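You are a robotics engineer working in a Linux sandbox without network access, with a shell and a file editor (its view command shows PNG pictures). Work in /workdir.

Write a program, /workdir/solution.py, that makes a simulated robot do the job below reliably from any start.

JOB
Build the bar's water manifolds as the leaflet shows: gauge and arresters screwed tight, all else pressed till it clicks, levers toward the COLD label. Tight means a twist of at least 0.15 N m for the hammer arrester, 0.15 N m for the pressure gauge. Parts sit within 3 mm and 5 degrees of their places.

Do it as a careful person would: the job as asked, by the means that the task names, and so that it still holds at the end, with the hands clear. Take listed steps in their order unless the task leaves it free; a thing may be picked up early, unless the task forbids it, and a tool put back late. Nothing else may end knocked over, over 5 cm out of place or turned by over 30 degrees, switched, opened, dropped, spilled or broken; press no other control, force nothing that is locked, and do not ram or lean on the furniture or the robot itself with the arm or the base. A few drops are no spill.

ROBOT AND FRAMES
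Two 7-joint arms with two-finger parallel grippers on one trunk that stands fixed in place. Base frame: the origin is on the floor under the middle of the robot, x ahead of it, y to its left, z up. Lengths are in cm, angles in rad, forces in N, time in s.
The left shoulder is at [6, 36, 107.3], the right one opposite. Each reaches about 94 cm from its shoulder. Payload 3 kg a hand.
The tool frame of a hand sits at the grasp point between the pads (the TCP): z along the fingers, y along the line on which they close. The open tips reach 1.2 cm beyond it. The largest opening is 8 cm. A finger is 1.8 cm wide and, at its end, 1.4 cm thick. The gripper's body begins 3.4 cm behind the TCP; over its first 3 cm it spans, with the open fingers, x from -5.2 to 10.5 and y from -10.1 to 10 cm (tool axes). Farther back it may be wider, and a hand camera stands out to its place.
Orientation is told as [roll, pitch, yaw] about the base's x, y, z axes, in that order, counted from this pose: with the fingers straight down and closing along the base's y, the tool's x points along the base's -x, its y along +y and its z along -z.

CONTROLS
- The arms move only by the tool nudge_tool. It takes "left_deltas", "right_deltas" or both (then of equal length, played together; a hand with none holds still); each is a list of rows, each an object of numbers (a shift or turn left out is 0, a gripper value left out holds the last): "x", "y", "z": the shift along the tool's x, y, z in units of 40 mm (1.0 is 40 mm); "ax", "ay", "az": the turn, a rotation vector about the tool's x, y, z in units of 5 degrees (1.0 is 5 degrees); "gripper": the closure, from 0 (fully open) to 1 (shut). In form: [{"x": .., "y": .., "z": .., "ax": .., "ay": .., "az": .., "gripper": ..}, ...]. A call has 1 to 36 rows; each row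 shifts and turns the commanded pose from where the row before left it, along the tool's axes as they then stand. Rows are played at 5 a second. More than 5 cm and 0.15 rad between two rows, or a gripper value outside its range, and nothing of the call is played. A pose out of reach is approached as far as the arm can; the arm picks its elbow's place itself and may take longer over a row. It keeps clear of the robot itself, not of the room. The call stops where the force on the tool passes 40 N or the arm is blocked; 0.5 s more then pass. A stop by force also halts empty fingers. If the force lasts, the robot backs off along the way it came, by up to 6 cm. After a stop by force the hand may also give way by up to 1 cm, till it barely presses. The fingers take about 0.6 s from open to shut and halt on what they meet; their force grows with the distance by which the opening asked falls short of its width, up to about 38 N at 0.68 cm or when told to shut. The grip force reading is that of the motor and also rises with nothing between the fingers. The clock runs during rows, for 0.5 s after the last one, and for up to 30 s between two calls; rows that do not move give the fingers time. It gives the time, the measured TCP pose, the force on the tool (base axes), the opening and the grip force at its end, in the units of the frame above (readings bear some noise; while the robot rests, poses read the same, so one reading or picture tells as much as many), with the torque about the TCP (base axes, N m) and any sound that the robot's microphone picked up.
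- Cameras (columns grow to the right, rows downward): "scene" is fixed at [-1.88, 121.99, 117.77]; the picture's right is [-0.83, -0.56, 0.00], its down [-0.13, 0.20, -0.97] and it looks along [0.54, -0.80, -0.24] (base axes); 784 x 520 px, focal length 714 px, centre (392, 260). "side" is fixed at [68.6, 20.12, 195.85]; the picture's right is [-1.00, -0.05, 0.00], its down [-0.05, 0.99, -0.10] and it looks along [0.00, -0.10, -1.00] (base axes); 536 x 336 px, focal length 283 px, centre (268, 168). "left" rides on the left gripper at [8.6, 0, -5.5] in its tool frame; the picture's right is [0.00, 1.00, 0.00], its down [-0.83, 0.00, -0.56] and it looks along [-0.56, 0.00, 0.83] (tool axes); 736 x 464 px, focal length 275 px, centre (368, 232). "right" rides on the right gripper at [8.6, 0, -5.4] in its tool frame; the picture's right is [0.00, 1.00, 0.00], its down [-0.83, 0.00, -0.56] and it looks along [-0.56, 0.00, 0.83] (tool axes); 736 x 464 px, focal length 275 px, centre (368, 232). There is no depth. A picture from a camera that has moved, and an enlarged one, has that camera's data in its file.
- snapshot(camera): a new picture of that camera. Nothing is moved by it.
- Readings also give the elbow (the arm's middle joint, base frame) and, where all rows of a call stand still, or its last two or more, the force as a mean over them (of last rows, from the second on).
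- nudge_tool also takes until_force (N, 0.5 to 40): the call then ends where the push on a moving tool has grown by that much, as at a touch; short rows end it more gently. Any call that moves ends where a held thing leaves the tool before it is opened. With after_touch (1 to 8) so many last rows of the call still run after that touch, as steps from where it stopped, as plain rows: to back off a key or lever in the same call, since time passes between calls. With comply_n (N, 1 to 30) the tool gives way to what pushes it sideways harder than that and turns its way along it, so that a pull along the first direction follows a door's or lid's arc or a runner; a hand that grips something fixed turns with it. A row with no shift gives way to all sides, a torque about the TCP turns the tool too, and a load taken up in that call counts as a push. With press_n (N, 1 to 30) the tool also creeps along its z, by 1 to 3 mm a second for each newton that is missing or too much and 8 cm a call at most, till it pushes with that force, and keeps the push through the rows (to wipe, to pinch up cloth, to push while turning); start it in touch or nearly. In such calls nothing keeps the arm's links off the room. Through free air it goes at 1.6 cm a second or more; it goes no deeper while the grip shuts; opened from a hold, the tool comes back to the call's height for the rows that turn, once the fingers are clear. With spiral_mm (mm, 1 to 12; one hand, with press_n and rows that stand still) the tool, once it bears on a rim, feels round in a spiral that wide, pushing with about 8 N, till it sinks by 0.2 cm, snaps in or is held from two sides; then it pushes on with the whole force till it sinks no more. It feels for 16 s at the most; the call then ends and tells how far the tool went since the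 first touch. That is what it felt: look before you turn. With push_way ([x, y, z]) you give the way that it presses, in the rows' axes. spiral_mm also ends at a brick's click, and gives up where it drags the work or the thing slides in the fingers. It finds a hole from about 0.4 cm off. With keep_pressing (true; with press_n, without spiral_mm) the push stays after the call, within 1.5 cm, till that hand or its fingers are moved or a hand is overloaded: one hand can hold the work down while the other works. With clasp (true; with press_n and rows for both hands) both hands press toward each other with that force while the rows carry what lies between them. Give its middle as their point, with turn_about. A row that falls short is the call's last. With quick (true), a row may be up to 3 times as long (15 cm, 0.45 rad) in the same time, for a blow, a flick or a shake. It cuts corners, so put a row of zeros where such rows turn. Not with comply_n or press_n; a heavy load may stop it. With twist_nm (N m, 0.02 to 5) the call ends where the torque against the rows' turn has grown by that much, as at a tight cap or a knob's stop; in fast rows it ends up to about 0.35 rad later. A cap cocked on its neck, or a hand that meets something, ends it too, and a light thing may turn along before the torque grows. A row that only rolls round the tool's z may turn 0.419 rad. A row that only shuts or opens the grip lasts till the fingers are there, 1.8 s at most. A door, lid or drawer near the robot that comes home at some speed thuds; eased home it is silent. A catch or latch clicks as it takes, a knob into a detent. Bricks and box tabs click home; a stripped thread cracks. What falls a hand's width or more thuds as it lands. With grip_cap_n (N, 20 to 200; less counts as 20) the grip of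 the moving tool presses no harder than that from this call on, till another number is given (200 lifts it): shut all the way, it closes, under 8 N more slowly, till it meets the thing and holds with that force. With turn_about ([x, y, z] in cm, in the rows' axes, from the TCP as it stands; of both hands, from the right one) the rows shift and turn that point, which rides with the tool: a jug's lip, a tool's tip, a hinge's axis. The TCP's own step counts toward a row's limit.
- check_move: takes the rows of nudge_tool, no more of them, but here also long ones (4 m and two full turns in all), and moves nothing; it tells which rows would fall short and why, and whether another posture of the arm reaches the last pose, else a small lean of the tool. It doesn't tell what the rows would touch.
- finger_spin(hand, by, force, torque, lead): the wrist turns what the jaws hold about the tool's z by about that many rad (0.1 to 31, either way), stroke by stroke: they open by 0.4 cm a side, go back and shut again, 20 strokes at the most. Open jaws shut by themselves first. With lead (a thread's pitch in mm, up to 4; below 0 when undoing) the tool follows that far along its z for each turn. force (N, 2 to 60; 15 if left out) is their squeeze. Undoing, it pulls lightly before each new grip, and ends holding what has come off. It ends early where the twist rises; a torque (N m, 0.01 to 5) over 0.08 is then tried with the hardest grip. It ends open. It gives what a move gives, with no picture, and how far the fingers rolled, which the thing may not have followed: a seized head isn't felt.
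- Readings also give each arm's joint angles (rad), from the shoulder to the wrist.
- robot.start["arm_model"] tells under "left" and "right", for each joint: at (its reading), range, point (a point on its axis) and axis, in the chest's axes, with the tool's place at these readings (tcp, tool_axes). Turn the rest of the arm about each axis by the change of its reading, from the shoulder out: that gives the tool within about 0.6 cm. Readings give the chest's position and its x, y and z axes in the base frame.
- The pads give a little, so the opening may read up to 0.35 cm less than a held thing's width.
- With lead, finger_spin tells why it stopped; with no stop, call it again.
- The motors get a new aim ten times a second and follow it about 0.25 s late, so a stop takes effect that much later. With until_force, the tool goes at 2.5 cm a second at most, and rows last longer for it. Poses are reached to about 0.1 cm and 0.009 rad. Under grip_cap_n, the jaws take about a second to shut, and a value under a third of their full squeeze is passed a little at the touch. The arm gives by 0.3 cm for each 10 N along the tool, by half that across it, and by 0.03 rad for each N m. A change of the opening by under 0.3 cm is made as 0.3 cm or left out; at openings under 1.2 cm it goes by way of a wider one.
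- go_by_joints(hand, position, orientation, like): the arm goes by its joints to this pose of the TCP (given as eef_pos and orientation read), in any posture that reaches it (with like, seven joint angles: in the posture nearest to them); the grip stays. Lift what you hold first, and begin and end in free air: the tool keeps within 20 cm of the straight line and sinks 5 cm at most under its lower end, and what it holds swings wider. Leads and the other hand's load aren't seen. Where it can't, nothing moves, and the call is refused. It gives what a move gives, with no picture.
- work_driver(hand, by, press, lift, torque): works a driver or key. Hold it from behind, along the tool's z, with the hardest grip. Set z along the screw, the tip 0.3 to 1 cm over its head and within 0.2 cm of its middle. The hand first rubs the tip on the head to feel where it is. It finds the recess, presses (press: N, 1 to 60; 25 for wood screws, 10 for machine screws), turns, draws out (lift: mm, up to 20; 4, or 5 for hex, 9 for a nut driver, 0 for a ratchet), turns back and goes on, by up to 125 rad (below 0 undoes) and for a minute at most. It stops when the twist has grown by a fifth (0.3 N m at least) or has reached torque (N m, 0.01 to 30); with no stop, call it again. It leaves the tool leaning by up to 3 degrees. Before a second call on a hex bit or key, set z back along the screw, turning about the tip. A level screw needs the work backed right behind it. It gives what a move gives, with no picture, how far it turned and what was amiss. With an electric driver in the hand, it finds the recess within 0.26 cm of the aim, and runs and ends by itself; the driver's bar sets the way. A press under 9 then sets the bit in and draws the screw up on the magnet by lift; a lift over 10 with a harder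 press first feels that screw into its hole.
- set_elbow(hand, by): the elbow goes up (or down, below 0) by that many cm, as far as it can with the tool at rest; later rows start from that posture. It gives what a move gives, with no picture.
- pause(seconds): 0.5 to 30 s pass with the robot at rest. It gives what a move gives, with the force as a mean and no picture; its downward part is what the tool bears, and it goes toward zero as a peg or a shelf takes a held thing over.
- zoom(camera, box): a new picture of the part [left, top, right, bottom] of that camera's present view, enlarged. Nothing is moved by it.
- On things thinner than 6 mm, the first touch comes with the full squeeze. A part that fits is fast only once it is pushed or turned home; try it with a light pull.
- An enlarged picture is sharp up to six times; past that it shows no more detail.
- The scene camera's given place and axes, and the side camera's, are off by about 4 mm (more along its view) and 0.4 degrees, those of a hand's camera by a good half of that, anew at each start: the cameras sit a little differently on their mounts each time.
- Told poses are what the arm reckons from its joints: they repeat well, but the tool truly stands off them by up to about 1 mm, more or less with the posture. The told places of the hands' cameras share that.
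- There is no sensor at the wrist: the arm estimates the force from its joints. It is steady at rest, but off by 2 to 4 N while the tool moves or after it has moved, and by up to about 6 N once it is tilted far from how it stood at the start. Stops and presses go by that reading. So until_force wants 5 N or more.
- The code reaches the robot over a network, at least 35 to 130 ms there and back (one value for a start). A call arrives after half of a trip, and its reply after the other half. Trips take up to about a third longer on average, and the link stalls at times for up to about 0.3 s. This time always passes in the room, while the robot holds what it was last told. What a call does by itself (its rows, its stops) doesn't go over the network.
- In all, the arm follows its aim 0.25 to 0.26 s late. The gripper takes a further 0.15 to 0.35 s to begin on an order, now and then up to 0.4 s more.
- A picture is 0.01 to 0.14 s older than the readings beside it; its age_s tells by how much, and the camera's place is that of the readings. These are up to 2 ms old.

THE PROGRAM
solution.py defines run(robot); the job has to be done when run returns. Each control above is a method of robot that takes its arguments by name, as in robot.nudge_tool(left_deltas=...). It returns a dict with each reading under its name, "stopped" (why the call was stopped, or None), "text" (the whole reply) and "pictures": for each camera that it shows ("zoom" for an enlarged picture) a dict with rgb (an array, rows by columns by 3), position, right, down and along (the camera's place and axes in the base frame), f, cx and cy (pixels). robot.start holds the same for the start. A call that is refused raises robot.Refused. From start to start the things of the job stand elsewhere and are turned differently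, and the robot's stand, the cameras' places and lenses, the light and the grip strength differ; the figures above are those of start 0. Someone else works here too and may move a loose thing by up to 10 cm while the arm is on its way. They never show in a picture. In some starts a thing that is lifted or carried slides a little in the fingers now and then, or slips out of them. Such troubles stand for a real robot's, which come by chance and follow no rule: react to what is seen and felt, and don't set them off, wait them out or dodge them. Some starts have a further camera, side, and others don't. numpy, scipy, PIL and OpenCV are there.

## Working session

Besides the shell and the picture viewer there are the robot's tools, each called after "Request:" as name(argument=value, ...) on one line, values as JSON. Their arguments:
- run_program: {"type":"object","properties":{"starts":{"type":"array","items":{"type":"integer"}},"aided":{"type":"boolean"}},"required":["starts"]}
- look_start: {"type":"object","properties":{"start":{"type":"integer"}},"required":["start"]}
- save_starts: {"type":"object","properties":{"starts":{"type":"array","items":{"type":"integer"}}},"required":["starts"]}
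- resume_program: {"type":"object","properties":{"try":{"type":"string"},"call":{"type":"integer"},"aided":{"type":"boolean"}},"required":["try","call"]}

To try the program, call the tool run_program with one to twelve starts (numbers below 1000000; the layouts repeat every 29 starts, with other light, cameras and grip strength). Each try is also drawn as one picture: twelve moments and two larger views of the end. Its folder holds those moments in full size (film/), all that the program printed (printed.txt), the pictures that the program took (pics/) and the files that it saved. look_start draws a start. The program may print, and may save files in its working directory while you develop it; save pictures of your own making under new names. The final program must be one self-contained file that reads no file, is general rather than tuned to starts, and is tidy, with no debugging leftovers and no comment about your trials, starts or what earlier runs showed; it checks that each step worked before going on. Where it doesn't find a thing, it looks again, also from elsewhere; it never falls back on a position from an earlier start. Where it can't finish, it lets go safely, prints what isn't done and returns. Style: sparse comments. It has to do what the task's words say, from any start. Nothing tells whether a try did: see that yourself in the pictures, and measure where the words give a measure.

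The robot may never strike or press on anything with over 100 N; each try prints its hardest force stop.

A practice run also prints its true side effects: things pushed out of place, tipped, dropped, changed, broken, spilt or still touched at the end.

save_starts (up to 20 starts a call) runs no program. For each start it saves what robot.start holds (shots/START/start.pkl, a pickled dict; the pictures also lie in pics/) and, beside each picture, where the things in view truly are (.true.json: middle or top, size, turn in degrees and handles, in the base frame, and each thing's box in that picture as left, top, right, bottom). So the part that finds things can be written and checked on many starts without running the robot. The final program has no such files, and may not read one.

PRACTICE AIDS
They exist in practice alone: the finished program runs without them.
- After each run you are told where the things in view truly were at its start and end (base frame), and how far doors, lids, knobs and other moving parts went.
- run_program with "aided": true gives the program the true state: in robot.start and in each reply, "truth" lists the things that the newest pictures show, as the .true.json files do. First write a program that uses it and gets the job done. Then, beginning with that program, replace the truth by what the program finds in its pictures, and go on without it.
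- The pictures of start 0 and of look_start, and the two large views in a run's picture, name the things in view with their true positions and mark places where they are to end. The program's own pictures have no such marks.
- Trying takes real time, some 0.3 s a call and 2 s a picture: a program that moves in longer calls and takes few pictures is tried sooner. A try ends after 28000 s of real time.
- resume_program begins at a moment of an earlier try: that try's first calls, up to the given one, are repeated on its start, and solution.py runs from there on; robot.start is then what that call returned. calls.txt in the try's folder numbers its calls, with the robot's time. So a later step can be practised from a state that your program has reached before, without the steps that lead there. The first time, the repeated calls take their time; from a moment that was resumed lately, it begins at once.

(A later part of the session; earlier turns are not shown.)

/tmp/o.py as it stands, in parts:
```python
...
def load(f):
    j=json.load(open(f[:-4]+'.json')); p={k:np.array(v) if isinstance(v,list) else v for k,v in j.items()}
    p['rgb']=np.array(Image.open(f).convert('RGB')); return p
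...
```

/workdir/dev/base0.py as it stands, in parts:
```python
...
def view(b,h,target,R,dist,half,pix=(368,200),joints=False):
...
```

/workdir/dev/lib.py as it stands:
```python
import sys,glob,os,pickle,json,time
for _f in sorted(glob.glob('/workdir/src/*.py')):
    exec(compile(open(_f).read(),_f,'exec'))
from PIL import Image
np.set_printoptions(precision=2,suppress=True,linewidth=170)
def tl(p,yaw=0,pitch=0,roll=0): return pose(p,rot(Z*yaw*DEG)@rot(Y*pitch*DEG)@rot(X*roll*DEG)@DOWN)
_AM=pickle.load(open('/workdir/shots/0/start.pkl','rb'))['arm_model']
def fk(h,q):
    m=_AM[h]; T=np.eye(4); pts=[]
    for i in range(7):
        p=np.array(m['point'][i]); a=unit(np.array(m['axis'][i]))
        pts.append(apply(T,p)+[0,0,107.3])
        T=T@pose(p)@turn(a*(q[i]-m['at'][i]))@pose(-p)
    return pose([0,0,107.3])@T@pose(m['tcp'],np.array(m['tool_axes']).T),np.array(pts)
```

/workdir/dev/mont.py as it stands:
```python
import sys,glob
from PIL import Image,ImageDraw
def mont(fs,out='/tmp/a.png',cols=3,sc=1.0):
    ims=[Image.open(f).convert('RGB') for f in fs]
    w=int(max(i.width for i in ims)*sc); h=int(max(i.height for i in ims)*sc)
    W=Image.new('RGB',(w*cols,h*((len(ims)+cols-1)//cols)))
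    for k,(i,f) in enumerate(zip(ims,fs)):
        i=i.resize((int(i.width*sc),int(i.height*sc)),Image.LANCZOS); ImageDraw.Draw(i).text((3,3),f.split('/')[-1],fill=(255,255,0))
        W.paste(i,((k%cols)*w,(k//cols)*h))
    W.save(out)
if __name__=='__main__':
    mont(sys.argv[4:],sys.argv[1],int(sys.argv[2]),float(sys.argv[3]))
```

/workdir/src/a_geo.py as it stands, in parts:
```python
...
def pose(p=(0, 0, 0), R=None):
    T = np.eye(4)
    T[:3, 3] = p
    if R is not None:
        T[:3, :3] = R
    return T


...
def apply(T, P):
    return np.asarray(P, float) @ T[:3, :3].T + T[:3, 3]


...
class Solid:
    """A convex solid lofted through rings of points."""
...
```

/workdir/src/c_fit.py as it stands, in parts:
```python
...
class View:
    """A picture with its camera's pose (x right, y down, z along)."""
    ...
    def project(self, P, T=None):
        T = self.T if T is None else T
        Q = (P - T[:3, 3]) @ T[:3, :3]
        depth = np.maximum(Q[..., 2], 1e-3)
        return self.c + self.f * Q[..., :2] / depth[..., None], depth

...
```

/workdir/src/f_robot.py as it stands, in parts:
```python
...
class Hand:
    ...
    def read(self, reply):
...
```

Request:
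run_program(starts=[9,10,11,12,14,15,16,17,18,20,21,22], aided=true)

```text
start 9: the program ran to its end; ended at 52 s after 36 calls; force stops 0; side effects: none; picture: runs/020_start9/film.png
truly, at the start (base frame, cm): manifold board middle [70.0, 5.0, 75.3], turned -90.0 degrees; hot manifold middle [93.3, 44.2, 75.8], turned -47.0 degrees; hot valve middle [67.6, 54.9, 75.1], turned -171.0 degrees; pipe stub middle [78.5, -24.2, 79.0], turned -53.0 degrees; hot valve middle [62.1, 42.4, 75.1], turned 81.0 degrees; pipe stub middle [77.4, -32.6, 79.0], turned -53.0 degrees; hot valve middle [47.6, 12.9, 75.1], turned 102.0 degrees; pipe stub middle [85.8, -33.7, 79.0], turned -53.0 degrees; hammer arrester middle [86.7, -5.5, 75.3], turned -86.0 degrees; cold manifold middle [51.9, -7.5, 77.3], turned 69.0 degrees; cold valve middle [86.6, 9.3, 75.1], turned 142.0 degrees; pipe stub middle [73.8, -27.8, 79.0], turned -53.0 degrees; cold valve middle [55.6, 50.5, 75.1], turned -135.0 degrees; pipe stub middle [82.2, -28.9, 79.0], turned -53.0 degrees; cold valve middle [75.8, 30.5, 75.1], turned -156.0 degrees; pipe stub middle [81.0, -37.3, 79.0], turned -53.0 degrees
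truly, at the end (base frame, cm): manifold board middle [70.0, 5.0, 75.3], turned -90.0 degrees; hot manifold middle [93.3, 44.2, 75.8], turned -47.0 degrees; hot valve middle [67.6, 54.9, 75.1], turned -171.0 degrees; pipe stub middle [78.5, -24.2, 79.0], turned -53.0 degrees; hot valve middle [62.1, 42.4, 75.1], turned 81.0 degrees; pipe stub middle [77.4, -32.6, 79.0], turned -53.0 degrees; hot valve middle [47.6, 12.9, 75.1], turned 102.0 degrees; pipe stub middle [85.8, -33.7, 79.0], turned -53.0 degrees; hammer arrester middle [86.7, -5.5, 75.3], turned -86.0 degrees; cold manifold middle [51.9, -7.5, 77.3], turned 69.0 degrees; cold valve middle [86.6, 9.3, 75.1], turned 142.0 degrees; pipe stub middle [73.8, -27.8, 79.0], turned -53.0 degrees; cold valve middle [55.6, 50.5, 75.1], turned -135.0 degrees; pipe stub middle [82.2, -28.9, 79.0], turned -53.0 degrees; cold valve middle [75.8, 30.5, 75.1], turned -156.0 degrees; pipe stub middle [81.0, -37.3, 79.0], turned -53.0 degrees

start 10: the program ran to its end; ended at 60 s after 36 calls; force stops 0; side effects: none; picture: runs/020_start10/film.png
truly, at the start (base frame, cm): manifold board middle [72.6, 5.1, 75.3], turned 85.0 degrees; hot manifold middle [79.9, 38.1, 75.8], turned 111.0 degrees; hot valve middle [48.4, 23.8, 75.1], turned 78.0 degrees; pipe stub middle [79.6, -24.8, 79.0], turned -87.0 degrees; hot valve middle [63.4, 35.3, 75.1], turned 51.0 degrees; pipe stub middle [73.9, -31.1, 79.0], turned -87.0 degrees; hot valve middle [47.2, 37.6, 75.1], turned 91.0 degrees; pipe stub middle [80.2, -36.8, 79.0], turned -87.0 degrees; hammer arrester middle [47.5, -22.3, 75.3], turned 19.0 degrees; cold manifold middle [55.7, 0.5, 77.3], turned -81.0 degrees; cold valve middle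 [56.1, 24.2, 75.1], turned -139.0 degrees; pipe stub middle [73.6, -25.1, 79.0], turned -87.0 degrees; cold valve middle [60.0, 52.0, 75.1], turned -115.0 degrees; pipe stub middle [79.9, -30.8, 79.0], turned -87.0 degrees; cold valve middle [50.9, 44.5, 75.1], turned 26.0 degrees; pipe stub middle [74.2, -37.1, 79.0], turned -87.0 degrees
truly, at the end (base frame, cm): manifold board middle [72.6, 5.1, 75.3], turned 85.0 degrees; hot manifold middle [79.9, 38.1, 75.8], turned 111.0 degrees; hot valve middle [48.4, 23.8, 75.1], turned 78.0 degrees; pipe stub middle [79.6, -24.8, 79.0], turned -87.0 degrees; hot valve middle [63.4, 35.3, 75.1], turned 51.0 degrees; pipe stub middle [73.9, -31.1, 79.0], turned -87.0 degrees; hot valve middle [47.2, 37.6, 75.1], turned 91.0 degrees; pipe stub middle [80.2, -36.8, 79.0], turned -87.0 degrees; hammer arrester middle [47.5, -22.3, 75.3], turned 19.0 degrees; cold manifold middle [55.7, 0.5, 77.3], turned -81.0 degrees; cold valve middle [56.1, 24.2, 75.1], turned -139.0 degrees; pipe stub middle [73.6, -25.1, 79.0], turned -87.0 degrees; cold valve middle [60.0, 52.0, 75.1], turned -115.0 degrees; pipe stub middle [79.9, -30.8, 79.0], turned -87.0 degrees; cold valve middle [50.9, 44.5, 75.1], turned 26.0 degrees; pipe stub middle [74.2, -37.1, 79.0], turned -87.0 degrees

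start 11: the program ran to its end; ended at 57 s after 36 calls; force stops 0; side effects: none; picture: runs/020_start11/film.png
truly, at the start (base frame, cm): manifold board middle [71.9, 4.7, 75.3], turned 90.0 degrees; hot manifold middle [78.0, 38.0, 77.3], turned -90.0 degrees; hot valve middle [60.5, 29.1, 75.1], turned -169.0 degrees; pipe stub middle [86.2, -23.9, 79.0], turned -96.0 degrees; hot valve middle [87.4, 20.1, 75.1], turned 43.0 degrees; pipe stub middle [79.7, -29.3, 79.0], turned -96.0 degrees; hot valve middle [50.7, 30.2, 75.1], turned 168.0 degrees; pipe stub middle [85.0, -35.8, 79.0], turned -96.0 degrees; hammer arrester middle [59.8, -19.7, 75.3], turned 96.0 degrees; cold manifold middle [57.0, 4.5, 77.3], turned -81.0 degrees; cold valve middle [65.1, 37.7, 75.1], turned 108.0 degrees; pipe stub middle [80.3, -23.3, 79.0], turned -96.0 degrees; cold valve middle [59.1, 45.5, 75.1], turned 19.0 degrees; pipe stub middle [85.6, -29.9, 79.0], turned -96.0 degrees; cold valve middle [87.3, 46.5, 75.1], turned 116.0 degrees; pipe stub middle [79.1, -35.2, 79.0], turned -96.0 degrees
truly, at the end (base frame, cm): manifold board middle [71.9, 4.7, 75.3], turned 90.0 degrees; hot manifold middle [78.0, 38.0, 77.3], turned -90.0 degrees; hot valve middle [60.5, 29.1, 75.1], turned -169.0 degrees; pipe stub middle [86.2, -23.9, 79.0], turned -96.0 degrees; hot valve middle [87.4, 20.1, 75.1], turned 43.0 degrees; pipe stub middle [79.7, -29.3, 79.0], turned -96.0 degrees; hot valve middle [50.7, 30.2, 75.1], turned 168.0 degrees; pipe stub middle [85.0, -35.8, 79.0], turned -96.0 degrees; hammer arrester middle [59.8, -19.7, 75.3], turned 96.0 degrees; cold manifold middle [57.0, 4.5, 77.3], turned -81.0 degrees; cold valve middle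 [65.1, 37.7, 75.1], turned 108.0 degrees; pipe stub middle [80.3, -23.3, 79.0], turned -96.0 degrees; cold valve middle [59.1, 45.5, 75.1], turned 19.0 degrees; pipe stub middle [85.6, -29.9, 79.0], turned -96.0 degrees; cold valve middle [87.3, 46.5, 75.1], turned 116.0 degrees; pipe stub middle [79.1, -35.2, 79.0], turned -96.0 degrees

start 12: the program ran to its end; ended at 53 s after 36 calls; force stops 0; side effects: none; picture: runs/020_start12/film.png
truly, at the start (base frame, cm): manifold board middle [69.0, -2.3, 75.3], turned -89.0 degrees; hot manifold middle [83.0, 9.2, 75.8], turned -90.0 degrees; hot valve middle [72.5, 24.7, 75.1], turned -18.0 degrees; pipe stub middle [78.0, -25.4, 79.0], turned -83.0 degrees; hot valve middle [61.3, 25.7, 75.1], turned -55.0 degrees; pipe stub middle [72.9, -32.2, 79.0], turned -83.0 degrees; hot valve middle [85.4, 38.9, 75.1], turned 36.0 degrees; pipe stub middle [79.6, -37.3, 79.0], turned -83.0 degrees; hammer arrester middle [61.3, -34.3, 75.3], turned 64.0 degrees; cold manifold middle [52.8, 2.3, 77.3], turned -92.0 degrees; cold valve middle [47.6, 21.0, 75.1], turned -91.0 degrees; pipe stub middle [72.1, -26.2, 79.0], turned -83.0 degrees; cold valve middle [62.3, 47.6, 75.1], turned -131.0 degrees; pipe stub middle [78.8, -31.4, 79.0], turned -83.0 degrees; cold valve middle [57.5, 33.1, 75.1], turned -86.0 degrees; pipe stub middle [73.6, -38.1, 79.0], turned -83.0 degrees
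truly, at the end (base frame, cm): manifold board middle [69.0, -2.3, 75.3], turned -89.0 degrees; hot manifold middle [83.0, 9.2, 75.8], turned -90.0 degrees; hot valve middle [72.5, 24.7, 75.1], turned -18.0 degrees; pipe stub middle [78.0, -25.4, 79.0], turned -83.0 degrees; hot valve middle [61.3, 25.7, 75.1], turned -55.0 degrees; pipe stub middle [72.9, -32.2, 79.0], turned -83.0 degrees; hot valve middle [85.4, 38.9, 75.1], turned 36.0 degrees; pipe stub middle [79.6, -37.3, 79.0], turned -83.0 degrees; hammer arrester middle [61.3, -34.3, 75.3], turned 64.0 degrees; cold manifold middle [52.8, 2.3, 77.3], turned -92.0 degrees; cold valve middle [47.6, 21.0, 75.1], turned -91.0 degrees; pipe stub middle [72.1, -26.2, 79.0], turned -83.0 degrees; cold valve middle [62.3, 47.6, 75.1], turned -131.0 degrees; pipe stub middle [78.8, -31.4, 79.0], turned -83.0 degrees; cold valve middle [57.5, 33.1, 75.1], turned -86.0 degrees; pipe stub middle [73.6, -38.1, 79.0], turned -83.0 degrees

start 14: the program ran to its end; ended at 55 s after 36 calls; force stops 0; side effects: none; picture: runs/020_start14/film.png
truly, at the start (base frame, cm): manifold board middle [70.0, 5.0, 75.3], turned -90.0 degrees; hot manifold middle [86.2, 39.4, 75.8], turned 134.0 degrees; hot valve middle [85.1, 18.3, 75.1], turned 178.0 degrees; pipe stub middle [75.6, -20.2, 79.0], turned -105.0 degrees; hot valve middle [59.5, 51.6, 75.1], turned 96.0 degrees; pipe stub middle [68.2, -24.5, 79.0], turned -105.0 degrees; hot valve middle [65.4, 28.1, 75.1], turned -141.0 degrees; pipe stub middle [72.4, -31.8, 79.0], turned -105.0 degrees; hammer arrester middle [92.8, -29.7, 75.3], turned -97.0 degrees; cold manifold middle [53.0, 23.4, 77.3], turned 104.0 degrees; cold valve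 middle [85.2, 8.8, 75.1], turned 179.0 degrees; pipe stub middle [69.8, -18.7, 79.0], turned -105.0 degrees; cold valve middle [69.0, 54.1, 75.1], turned 140.0 degrees; pipe stub middle [74.0, -26.0, 79.0], turned -105.0 degrees; cold valve middle [69.6, 34.3, 75.1], turned -73.0 degrees; pipe stub middle [66.7, -30.3, 79.0], turned -105.0 degrees
truly, at the end (base frame, cm): manifold board middle [70.0, 5.0, 75.3], turned -90.0 degrees; hot manifold middle [86.2, 39.4, 75.8], turned 134.0 degrees; hot valve middle [85.1, 18.3, 75.1], turned 178.0 degrees; pipe stub middle [75.6, -20.2, 79.0], turned -105.0 degrees; hot valve middle [59.5, 51.6, 75.1], turned 96.0 degrees; pipe stub middle [68.2, -24.5, 79.0], turned -105.0 degrees; hot valve middle [65.4, 28.1, 75.1], turned -141.0 degrees; pipe stub middle [72.4, -31.8, 79.0], turned -105.0 degrees; hammer arrester middle [92.8, -29.7, 75.3], turned -97.0 degrees; cold manifold middle [53.0, 23.4, 77.3], turned 104.0 degrees; cold valve middle [85.2, 8.8, 75.1], turned 179.0 degrees; pipe stub middle [69.8, -18.7, 79.0], turned -105.0 degrees; cold valve middle [69.0, 54.1, 75.1], turned 140.0 degrees; pipe stub middle [74.0, -26.0, 79.0], turned -105.0 degrees; cold valve middle [69.6, 34.3, 75.1], turned -73.0 degrees; pipe stub middle [66.7, -30.3, 79.0], turned -105.0 degrees

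start 15: the program ran to its end; ended at 61 s after 36 calls; force stops 0; side effects: none; picture: runs/020_start15/film.png
truly, at the start (base frame, cm): manifold board middle [73.5, 2.6, 75.3], turned -80.0 degrees; hot manifold middle [91.9, 36.5, 75.8], turned -1.0 degrees; hot valve middle [46.3, 9.4, 75.1], turned 75.0 degrees; pipe stub middle [77.8, -24.5, 79.0], turned -60.0 degrees; hot valve middle [64.6, 31.2, 75.1], turned 29.0 degrees; pipe stub middle [75.6, -32.7, 79.0], turned -60.0 degrees; hot valve middle [57.2, 36.0, 75.1], turned -14.0 degrees; pipe stub middle [83.8, -34.9, 79.0], turned -60.0 degrees; hammer arrester middle [48.8, -11.4, 75.3], turned -147.0 degrees; cold manifold middle [55.6, 9.9, 77.3], turned -82.0 degrees; cold valve middle [51.6, 51.5, 75.1], turned 61.0 degrees; pipe stub middle [72.6, -27.5, 79.0], turned -60.0 degrees; cold valve middle [84.6, 27.9, 75.1], turned 158.0 degrees; pipe stub middle [80.8, -29.7, 79.0], turned -60.0 degrees; cold valve middle [61.2, 49.0, 75.1], turned -158.0 degrees; pipe stub middle [78.6, -37.9, 79.0], turned -60.0 degrees
truly, at the end (base frame, cm): manifold board middle [73.5, 2.6, 75.3], turned -80.0 degrees; hot manifold middle [91.9, 36.5, 75.8], turned -1.0 degrees; hot valve middle [46.3, 9.4, 75.1], turned 75.0 degrees; pipe stub middle [77.8, -24.5, 79.0], turned -60.0 degrees; hot valve middle [64.6, 31.2, 75.1], turned 29.0 degrees; pipe stub middle [75.6, -32.7, 79.0], turned -60.0 degrees; hot valve middle [57.2, 36.0, 75.1], turned -14.0 degrees; pipe stub middle [83.8, -34.9, 79.0], turned -60.0 degrees; hammer arrester middle [48.8, -11.4, 75.3], turned -147.0 degrees; cold manifold middle [55.6, 9.9, 77.3], turned -82.0 degrees; cold valve middle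 [51.6, 51.5, 75.1], turned 61.0 degrees; pipe stub middle [72.6, -27.5, 79.0], turned -60.0 degrees; cold valve middle [84.6, 27.9, 75.1], turned 158.0 degrees; pipe stub middle [80.8, -29.7, 79.0], turned -60.0 degrees; cold valve middle [61.2, 49.0, 75.1], turned -158.0 degrees; pipe stub middle [78.6, -37.9, 79.0], turned -60.0 degrees

start 16: the program ran to its end; ended at 53 s after 36 calls; force stops 0; side effects: none; picture: runs/020_start16/film.png
truly, at the start (base frame, cm): manifold board middle [71.1, -1.2, 75.3], turned 93.0 degrees; hot manifold middle [61.5, 46.8, 75.8], turned -11.0 degrees; hot valve middle [50.1, 34.7, 75.1], turned 12.0 degrees; pipe stub middle [76.7, -29.1, 79.0], turned -88.0 degrees; hot valve middle [85.3, 10.6, 75.1], turned 135.0 degrees; pipe stub middle [70.9, -35.4, 79.0], turned -88.0 degrees; hot valve middle [49.6, 24.5, 75.1], turned -171.0 degrees; pipe stub middle [77.1, -41.1, 79.0], turned -88.0 degrees; hammer arrester middle [56.1, -50.0, 75.3], turned 166.0 degrees; cold manifold middle [52.7, -2.0, 77.3], turned -72.0 degrees; cold valve middle [83.0, 23.3, 75.1], turned 29.0 degrees; pipe stub middle [70.7, -29.4, 79.0], turned -88.0 degrees; cold valve middle [67.8, 33.9, 75.1], turned 36.0 degrees; pipe stub middle [76.9, -35.1, 79.0], turned -88.0 degrees; cold valve middle [64.9, 21.8, 75.1], turned -93.0 degrees; pipe stub middle [71.1, -41.4, 79.0], turned -88.0 degrees
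truly, at the end (base frame, cm): manifold board middle [71.1, -1.2, 75.3], turned 93.0 degrees; hot manifold middle [61.5, 46.8, 75.8], turned -11.0 degrees; hot valve middle [50.1, 34.7, 75.1], turned 12.0 degrees; pipe stub middle [76.7, -29.1, 79.0], turned -88.0 degrees; hot valve middle [85.3, 10.6, 75.1], turned 135.0 degrees; pipe stub middle [70.9, -35.4, 79.0], turned -88.0 degrees; hot valve middle [49.6, 24.5, 75.1], turned -171.0 degrees; pipe stub middle [77.1, -41.1, 79.0], turned -88.0 degrees; hammer arrester middle [56.1, -50.0, 75.3], turned 166.0 degrees; cold manifold middle [52.7, -2.0, 77.3], turned -72.0 degrees; cold valve middle [83.0, 23.3, 75.1], turned 29.0 degrees; pipe stub middle [70.7, -29.4, 79.0], turned -88.0 degrees; cold valve middle [67.8, 33.9, 75.1], turned 36.0 degrees; pipe stub middle [76.9, -35.1, 79.0], turned -88.0 degrees; cold valve middle [64.9, 21.8, 75.1], turned -93.0 degrees; pipe stub middle [71.1, -41.4, 79.0], turned -88.0 degrees

start 17: the program ran to its end; ended at 53 s after 36 calls; force stops 0; side effects: none; picture: runs/020_start17/film.png
truly, at the start (base frame, cm): manifold board middle [80.8, -6.9, 75.3], turned -86.0 degrees; hot manifold middle [81.0, 29.9, 75.8], turned 3.0 degrees; hot valve middle [61.6, 49.0, 75.1], turned 51.0 degrees; pipe stub middle [93.7, -36.1, 79.0], turned -118.0 degrees; hot valve middle [68.9, 20.5, 75.1], turned 102.0 degrees; pipe stub middle [85.6, -38.6, 79.0], turned -118.0 degrees; hot valve middle [79.5, 17.5, 75.1], turned -82.0 degrees; pipe stub middle [88.1, -46.7, 79.0], turned -118.0 degrees; hammer arrester middle [62.3, -36.0, 75.3], turned 112.0 degrees; cold manifold middle [62.1, -5.4, 77.3], turned -93.0 degrees; cold valve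 middle [61.0, 34.3, 75.1], turned -48.0 degrees; pipe stub middle [88.4, -33.3, 79.0], turned -118.0 degrees; cold valve middle [62.1, 23.2, 75.1], turned 0.0 degrees; pipe stub middle [90.9, -41.4, 79.0], turned -118.0 degrees; cold valve middle [70.4, 41.1, 75.1], turned -145.0 degrees; pipe stub middle [82.8, -43.9, 79.0], turned -118.0 degrees
truly, at the end (base frame, cm): manifold board middle [80.8, -6.9, 75.3], turned -86.0 degrees; hot manifold middle [81.0, 29.9, 75.8], turned 3.0 degrees; hot valve middle [61.6, 49.0, 75.1], turned 51.0 degrees; pipe stub middle [93.7, -36.1, 79.0], turned -118.0 degrees; hot valve middle [68.9, 20.5, 75.1], turned 102.0 degrees; pipe stub middle [85.6, -38.6, 79.0], turned -118.0 degrees; hot valve middle [79.5, 17.5, 75.1], turned -82.0 degrees; pipe stub middle [88.1, -46.7, 79.0], turned -118.0 degrees; hammer arrester middle [62.3, -36.0, 75.3], turned 112.0 degrees; cold manifold middle [62.1, -5.4, 77.3], turned -93.0 degrees; cold valve middle [61.0, 34.3, 75.1], turned -48.0 degrees; pipe stub middle [88.4, -33.3, 79.0], turned -118.0 degrees; cold valve middle [62.1, 23.2, 75.1], turned 0.0 degrees; pipe stub middle [90.9, -41.4, 79.0], turned -118.0 degrees; cold valve middle [70.4, 41.1, 75.1], turned -145.0 degrees; pipe stub middle [82.8, -43.9, 79.0], turned -118.0 degrees

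start 18: the program ran to its end; ended at 52 s after 36 calls; force stops 0; side effects: none; picture: runs/020_start18/film.png
truly, at the start (base frame, cm): manifold board middle [69.8, -2.7, 75.3], turned -83.0 degrees; hot manifold middle [93.5, 25.1, 75.8], turned 21.0 degrees; hot valve middle [53.9, 19.3, 75.1], turned 25.0 degrees; pipe stub middle [79.3, -30.2, 79.0], turned -75.0 degrees; hot valve middle [65.7, 46.6, 75.1], turned 11.0 degrees; pipe stub middle [75.0, -37.5, 79.0], turned -75.0 degrees; hot valve middle [52.9, 31.9, 75.1], turned -84.0 degrees; pipe stub middle [82.3, -41.8, 79.0], turned -75.0 degrees; hammer arrester middle [89.3, -43.9, 75.3], turned 62.0 degrees; cold manifold middle [50.1, -20.6, 77.3], turned -89.0 degrees; cold valve middle [49.9, 8.9, 75.1], turned -180.0 degrees; pipe stub middle [73.5, -31.7, 79.0], turned -75.0 degrees; cold valve middle [74.4, 26.1, 75.1], turned -140.0 degrees; pipe stub middle [80.8, -36.0, 79.0], turned -75.0 degrees; cold valve middle [63.7, 24.3, 75.1], turned 63.0 degrees; pipe stub middle [76.5, -43.3, 79.0], turned -75.0 degrees
truly, at the end (base frame, cm): manifold board middle [69.8, -2.7, 75.3], turned -83.0 degrees; hot manifold middle [93.5, 25.1, 75.8], turned 21.0 degrees; hot valve middle [53.9, 19.3, 75.1], turned 25.0 degrees; pipe stub middle [79.3, -30.2, 79.0], turned -75.0 degrees; hot valve middle [65.7, 46.6, 75.1], turned 11.0 degrees; pipe stub middle [75.0, -37.5, 79.0], turned -75.0 degrees; hot valve middle [52.9, 31.9, 75.1], turned -84.0 degrees; pipe stub middle [82.3, -41.8, 79.0], turned -75.0 degrees; hammer arrester middle [89.3, -43.9, 75.3], turned 62.0 degrees; cold manifold middle [50.1, -20.6, 77.3], turned -89.0 degrees; cold valve middle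 [49.9, 8.9, 75.1], turned -180.0 degrees; pipe stub middle [73.5, -31.7, 79.0], turned -75.0 degrees; cold valve middle [74.4, 26.1, 75.1], turned -140.0 degrees; pipe stub middle [80.8, -36.0, 79.0], turned -75.0 degrees; cold valve middle [63.7, 24.3, 75.1], turned 63.0 degrees; pipe stub middle [76.5, -43.3, 79.0], turned -75.0 degrees

start 20: the program ran to its end; ended at 55 s after 36 calls; force stops 0; side effects: none; picture: runs/020_start20/film.png
truly, at the start (base frame, cm): manifold board middle [82.6, 15.5, 75.3], turned -85.0 degrees; hot manifold middle [91.3, 48.9, 75.8], turned -136.0 degrees; hot valve middle [75.3, 52.5, 75.1], turned -133.0 degrees; pipe stub middle [83.9, -12.2, 79.0], turned -111.0 degrees; hot valve middle [70.3, 42.5, 75.1], turned -148.0 degrees; pipe stub middle [76.2, -15.7, 79.0], turned -111.0 degrees; hot valve middle [62.4, 47.0, 75.1], turned 48.0 degrees; pipe stub middle [79.7, -23.4, 79.0], turned -111.0 degrees; hammer arrester middle [60.6, -23.9, 75.3], turned -122.0 degrees; cold manifold middle [67.7, 11.9, 77.3], turned -90.0 degrees; cold valve middle [60.6, 29.2, 75.1], turned 180.0 degrees; pipe stub middle [78.3, -10.1, 79.0], turned -111.0 degrees; cold valve middle [61.4, 37.6, 75.1], turned -53.0 degrees; pipe stub middle [81.8, -17.8, 79.0], turned -111.0 degrees; cold valve middle [74.3, 63.7, 75.1], turned 136.0 degrees; pipe stub middle [74.1, -21.3, 79.0], turned -111.0 degrees
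truly, at the end (base frame, cm): manifold board middle [82.6, 15.5, 75.3], turned -85.0 degrees; hot manifold middle [91.3, 48.9, 75.8], turned -136.0 degrees; hot valve middle [75.3, 52.5, 75.1], turned -133.0 degrees; pipe stub middle [83.9, -12.2, 79.0], turned -111.0 degrees; hot valve middle [70.3, 42.5, 75.1], turned -148.0 degrees; pipe stub middle [76.2, -15.7, 79.0], turned -111.0 degrees; hot valve middle [62.4, 47.0, 75.1], turned 48.0 degrees; pipe stub middle [79.7, -23.4, 79.0], turned -111.0 degrees; hammer arrester middle [60.6, -23.9, 75.3], turned -122.0 degrees; cold manifold middle [67.7, 11.9, 77.3], turned -90.0 degrees; cold valve middle [60.6, 29.2, 75.1], turned 180.0 degrees; pipe stub middle [78.3, -10.1, 79.0], turned -111.0 degrees; cold valve middle [61.4, 37.6, 75.1], turned -53.0 degrees; pipe stub middle [81.8, -17.8, 79.0], turned -111.0 degrees; cold valve middle [74.3, 63.7, 75.1], turned 136.0 degrees; pipe stub middle [74.1, -21.3, 79.0], turned -111.0 degrees

start 21: the program ran to its end; ended at 53 s after 36 calls; force stops 0; side effects: none; picture: runs/020_start21/film.png
truly, at the start (base frame, cm): manifold board middle [71.6, 10.1, 75.3], turned -89.0 degrees; hot manifold middle [85.8, 13.4, 75.8], turned 91.0 degrees; hot valve middle [57.8, 32.4, 75.1], turned -99.0 degrees; pipe stub middle [80.5, -18.2, 79.0], turned -88.0 degrees; hot valve middle [63.1, 40.5, 75.2], turned -160.0 degrees; pipe stub middle [74.7, -24.4, 79.0], turned -88.0 degrees; hot valve middle [68.9, 53.9, 75.1], turned 171.0 degrees; pipe stub middle [80.9, -30.2, 79.0], turned -88.0 degrees; hammer arrester middle [62.7, -11.9, 75.3], turned 10.0 degrees; cold manifold middle [54.4, 7.9, 77.3], turned 101.0 degrees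; cold valve middle [87.2, 44.7, 75.1], turned 79.0 degrees; pipe stub middle [74.5, -18.4, 79.0], turned -88.0 degrees; cold valve middle [68.6, 39.4, 75.2], turned -28.0 degrees; pipe stub middle [80.7, -24.2, 79.0], turned -88.0 degrees; cold valve middle [60.4, 50.4, 75.1], turned -54.0 degrees; pipe stub middle [74.9, -30.4, 79.0], turned -88.0 degrees
truly, at the end (base frame, cm): manifold board middle [71.6, 10.1, 75.3], turned -89.0 degrees; hot manifold middle [85.8, 13.4, 75.8], turned 91.0 degrees; hot valve middle [57.8, 32.4, 75.1], turned -99.0 degrees; pipe stub middle [80.5, -18.2, 79.0], turned -88.0 degrees; hot valve middle [63.1, 40.5, 75.2], turned -160.0 degrees; pipe stub middle [74.7, -24.4, 79.0], turned -88.0 degrees; hot valve middle [68.9, 53.9, 75.1], turned 171.0 degrees; pipe stub middle [80.9, -30.2, 79.0], turned -88.0 degrees; hammer arrester middle [62.7, -11.9, 75.3], turned 10.0 degrees; cold manifold middle [54.4, 7.9, 77.3], turned 101.0 degrees; cold valve middle [87.2, 44.7, 75.1], turned 79.0 degrees; pipe stub middle [74.5, -18.4, 79.0], turned -88.0 degrees; cold valve middle [68.6, 39.4, 75.2], turned -28.0 degrees; pipe stub middle [80.7, -24.2, 79.0], turned -88.0 degrees; cold valve middle [60.4, 50.4, 75.1], turned -54.0 degrees; pipe stub middle [74.9, -30.4, 79.0], turned -88.0 degrees

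start 22: the program ran to its end; ended at 59 s after 36 calls; force stops 0; side effects: none; picture: runs/020_start22/film.png
truly, at the start (base frame, cm): manifold board middle [65.9, 3.2, 75.3], turned -91.0 degrees; hot manifold middle [91.0, 42.0, 75.8], turned 130.0 degrees; hot valve middle [54.1, 44.8, 75.1], turned 66.0 degrees; pipe stub middle [75.8, -23.9, 79.0], turned -87.0 degrees; hot valve middle [47.4, 26.2, 75.1], turned -58.0 degrees; pipe stub middle [70.1, -30.2, 79.0], turned -87.0 degrees; hot valve middle [86.6, 25.5, 75.1], turned 28.0 degrees; pipe stub middle [76.4, -35.9, 79.0], turned -87.0 degrees; hammer arrester middle [92.8, -19.6, 75.3], turned 147.0 degrees; cold manifold middle [53.5, 5.0, 77.3], turned -90.0 degrees; cold valve middle [47.4, 11.8, 75.1], turned 1.0 degrees; pipe stub middle [69.8, -24.2, 79.0], turned -87.0 degrees; cold valve middle [56.3, 28.8, 75.1], turned -175.0 degrees; pipe stub middle [76.1, -29.9, 79.0], turned -87.0 degrees; cold valve middle [65.6, 42.2, 75.1], turned -36.0 degrees; pipe stub middle [70.4, -36.2, 79.0], turned -87.0 degrees
truly, at the end (base frame, cm): manifold board middle [65.9, 3.2, 75.3], turned -91.0 degrees; hot manifold middle [91.0, 42.0, 75.8], turned 130.0 degrees; hot valve middle [54.1, 44.8, 75.1], turned 66.0 degrees; pipe stub middle [75.8, -23.9, 79.0], turned -87.0 degrees; hot valve middle [47.4, 26.2, 75.1], turned -58.0 degrees; pipe stub middle [70.1, -30.2, 79.0], turned -87.0 degrees; hot valve middle [86.6, 25.5, 75.1], turned 28.0 degrees; pipe stub middle [76.4, -35.9, 79.0], turned -87.0 degrees; hammer arrester middle [92.8, -19.6, 75.3], turned 147.0 degrees; cold manifold middle [53.5, 5.0, 77.3], turned -90.0 degrees; cold valve middle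 [47.4, 11.8, 75.1], turned 1.0 degrees; pipe stub middle [69.8, -24.2, 79.0], turned -87.0 degrees; cold valve middle [56.3, 28.8, 75.1], turned -175.0 degrees; pipe stub middle [76.1, -29.9, 79.0], turned -87.0 degrees; cold valve middle [65.6, 42.2, 75.1], turned -36.0 degrees; pipe stub middle [70.4, -36.2, 79.0], turned -87.0 degrees
```

```bash
cat /tmp/ps.txt; cd /workdir; ls runs/020_start9 runs/020_start9/pics | head -50; python dev/mont.py /tmp/a.png 4 0.66 $(ls runs/019_start0/pics/*.png | grep -v 000_)
```

```text
USER       PID %CPU %MEM    VSZ   RSS TTY      STAT START   TIME COMMAND
root         1  0.3  0.4  71552 18064 ?        S<Ll 04:58   0:15 /process_api --firecracker-init --addr 0.0.0.0:2024 --max-ws-buffer-size 32768 --block-local-connections 
agent      433  0.0  0.1   5920  4936 ?        Ss   04:58   0:00 bash /dev/fd/3
agent     2707  0.0  0.1   7112  4184 ?        R    06:21   0:00 ps aux --sort=-rss
               total        used        free      shared  buff/cache   available
Mem:            3984         522        3359          13         321        3461
Swap:              0           0           0
runs/020_start9:
calls.txt
film
film.png
log.pkl
pics
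printed.txt
solution.py

runs/020_start9/pics:
000_left.json
000_left.png
000_right.json
000_right.png
000_scene.json
000_scene.png
000_side.json
000_side.png
007_left.json
007_left.png
009_left.json
009_left.png
012_left.json
012_left.png
014_left.json
014_left.png
017_left.json
017_left.png
020_left.json
020_left.png
023_left.json
023_left.png
027_right.json
027_right.png
029_right.json
029_right.png
032_right.json
032_right.png
034_right.json
034_right.png
037_right.json
037_right.png
040_right.json
040_right.png
043_right.json
043_right.png
```

View /tmp/a.png

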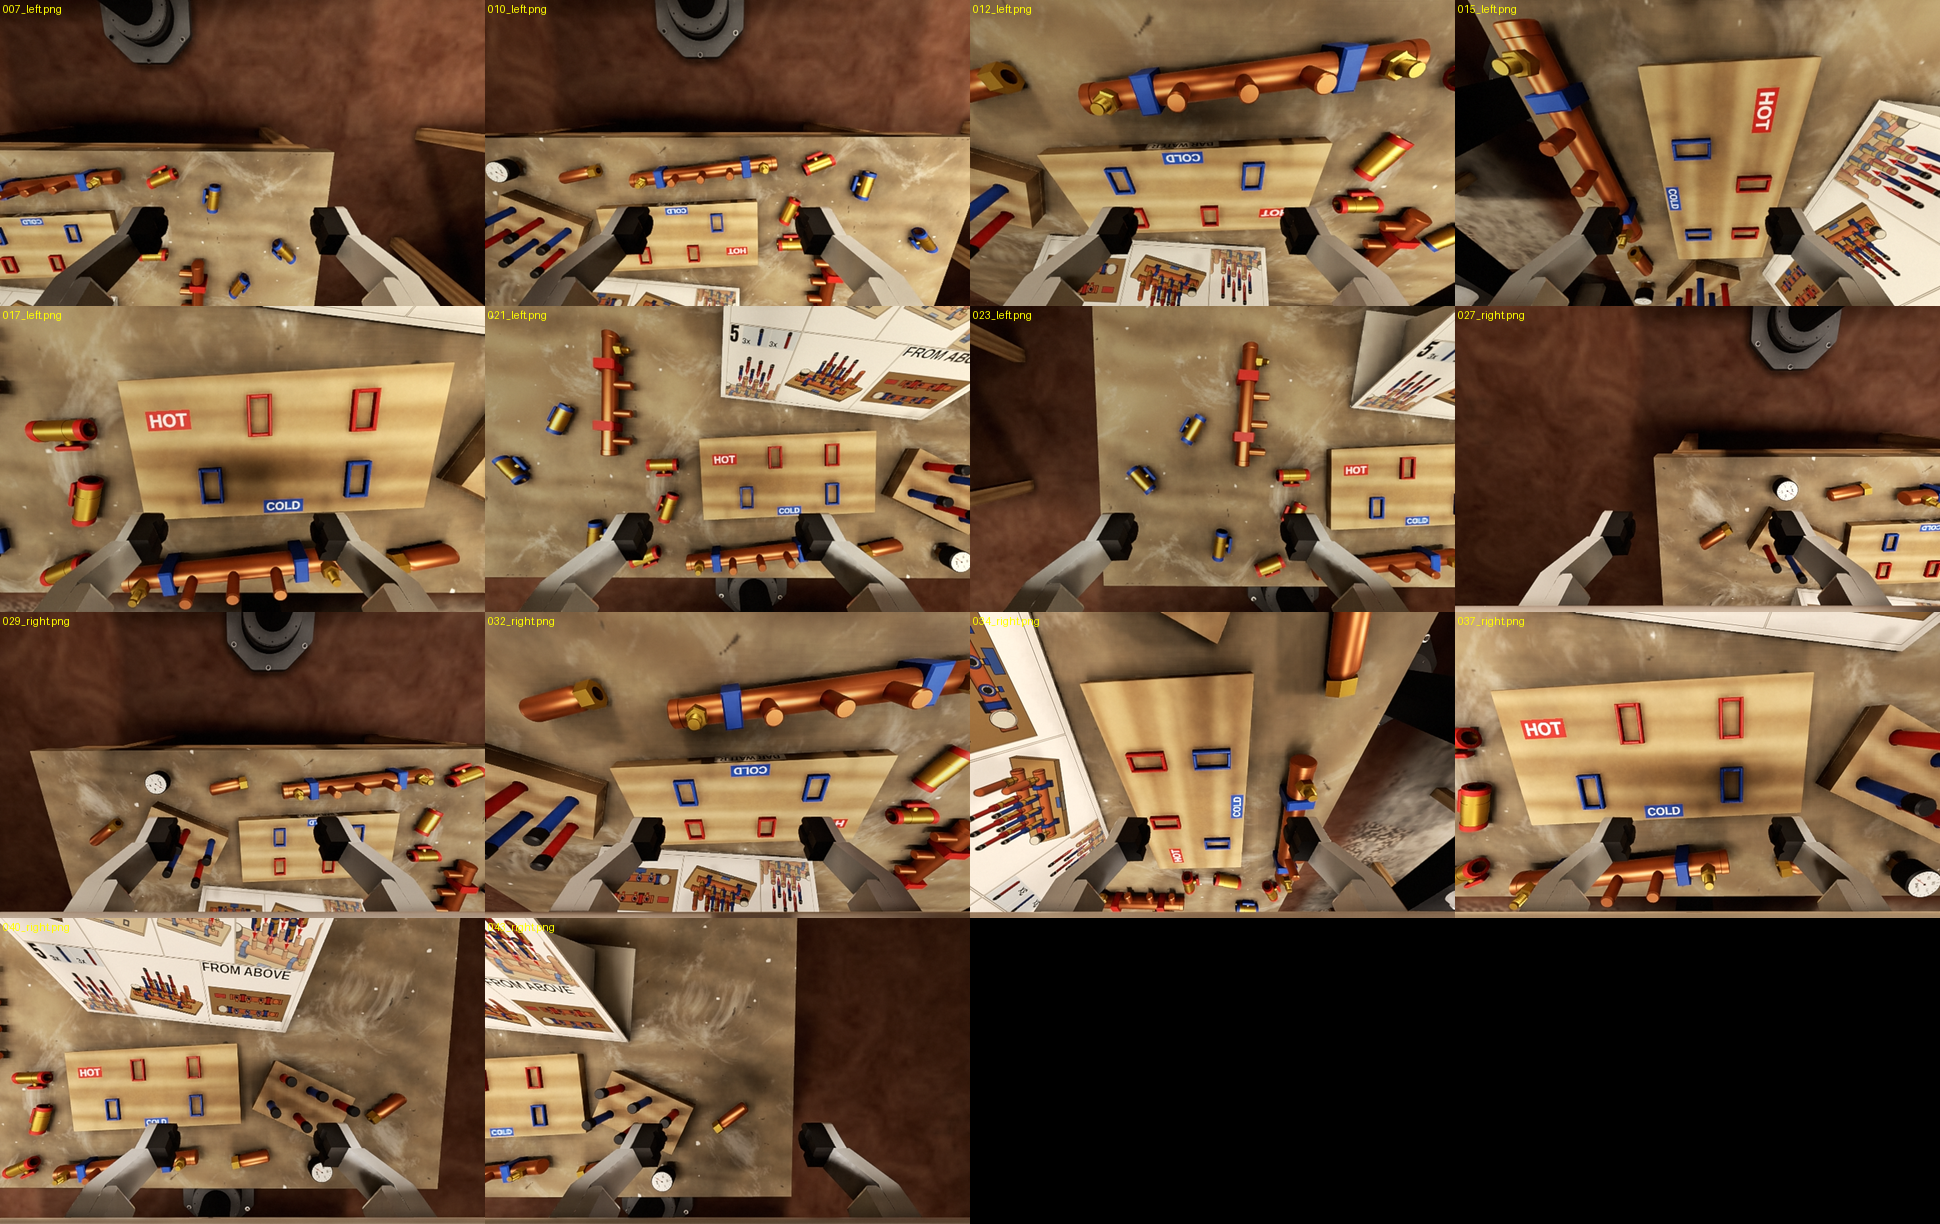

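```bash
cd /workdir; cat > dev/data.py <<'EOF'
exec(open('/workdir/dev/lib.py').read())
def loadpic(f):
    j=json.load(open(f[:-4]+'.json')); p={k:np.array(v) if isinstance(v,list) else v for k,v in j.items()}
    p['rgb']=np.array(Image.open(f).convert('RGB')); return p
SUR={int(d.split('start')[1]):d for d in glob.glob('/workdir/runs/019_*')+glob.glob('/workdir/runs/020_*')}
def survey(s):
    d=SUR[s]; log=pickle.load(open(d+'/log.pkl','rb'))
    fs=[f for f in sorted(glob.glob(d+'/pics/*.png')) if '000_' not in f]
    return [(h,T,w,loadpic(f),tr) for (h,T,w,tr),f in zip(log,fs)]
def truth(s):
    th={}
    for f in glob.glob(f'/workdir/shots/{s%29}/pics/*.true.json'):
        for t in json.load(open(f))['things']: th[(t['name'],tuple(t['centre']))]=t
    return list(th.values())
def camT(p):
    R=np.c_[p['right'],p['down'],p['along']]; u,_,vt=np.linalg.svd(R); return pose(p['position'],u@vt)
def wire(im,solids,T,view,col=(0,255,0),sc=1):
    eye=apply(inv(T),view.T[:3,3])
    for s in solids:
        fr=s.n@eye>s.d; a,b=fr[s.edges[:,2]],fr[s.edges[:,3]]
        e=s.edges[(a!=b)|(s.sharp&a&b),:2]
        uv,d=view.project(apply(T,s.v))
        for i,j in e:
            if min(d[i],d[j])>.5: cv2.line(im,tuple(((uv[i]+.5)*sc*16-8).astype(int).tolist()),tuple(((uv[j]+.5)*sc*16-8).astype(int).tolist()),col,1,cv2.LINE_AA,4)
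EOF
cat > /tmp/t.py <<'EOF'
exec(open('/workdir/dev/data.py').read())
def fingers(w):
    out=[]
    for s in(-1,1):
        def ring(z,x,a,b): return [(x,s*(w/2+a),z),(-x,s*(w/2+a),z),(-x,s*(w/2+b),z),(x,s*(w/2+b),z)]
        out.append(Solid([ring(1.25,.95,-.05,1.0),ring(-.75,.95,-.05,1.5)],HIDDEN))
        out.append(Solid([ring(-.75,.95,.1,1.5),ring(-2.4,1.1,.6,2.7)],HIDDEN))
        out.append(Solid([ring(-2.4,1.1,.2,2.7),ring(-4.4,1.1,.0,2.7)],HIDDEN))
    out.append(box((-1.9,-10.2,-5),(1.9,10.2,-3.4),HIDDEN))
    return out
ims=[]
for s,k in((0,6),(0,13),(9,6),(14,13)):
    h,T,w,p,tr=survey(s)[k]; v=View(p,camT(p))
    print(h,w,(inv(T)@v.T)[:3,3],p['f'],len(tr),set(t['name'] for t in tr))
    im=cv2.resize(p['rgb'],None,fx=2.5,fy=2.5,interpolation=cv2.INTER_CUBIC); wire(im,fingers(w),T,v,sc=2.5); ims.append(im[700:])
Image.fromarray(np.vstack(ims)).save('/tmp/a.png')
EOF
python /tmp/t.py
```

```text
left 8.0 [ 8.47  0.04 -5.43] 274.8 16 {'hammer arrester', 'hot manifold', 'manifold board', 'cold valve', 'cold manifold', 'hot valve', 'pipe stub'}
right 8.0 [ 8.53 -0.04 -5.51] 274.8 16 {'hammer arrester', 'hot manifold', 'manifold board', 'cold valve', 'cold manifold', 'hot valve', 'pipe stub'}
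left 8.0 [ 8.56 -0.09 -5.41] 274.8 16 {'hammer arrester', 'hot manifold', 'manifold board', 'cold valve', 'cold manifold', 'hot valve', 'pipe stub'}
right 8.0 [ 8.62  0.07 -5.43] 274.8 16 {'hammer arrester', 'hot manifold', 'manifold board', 'cold valve', 'cold manifold', 'hot valve', 'pipe stub'}
```

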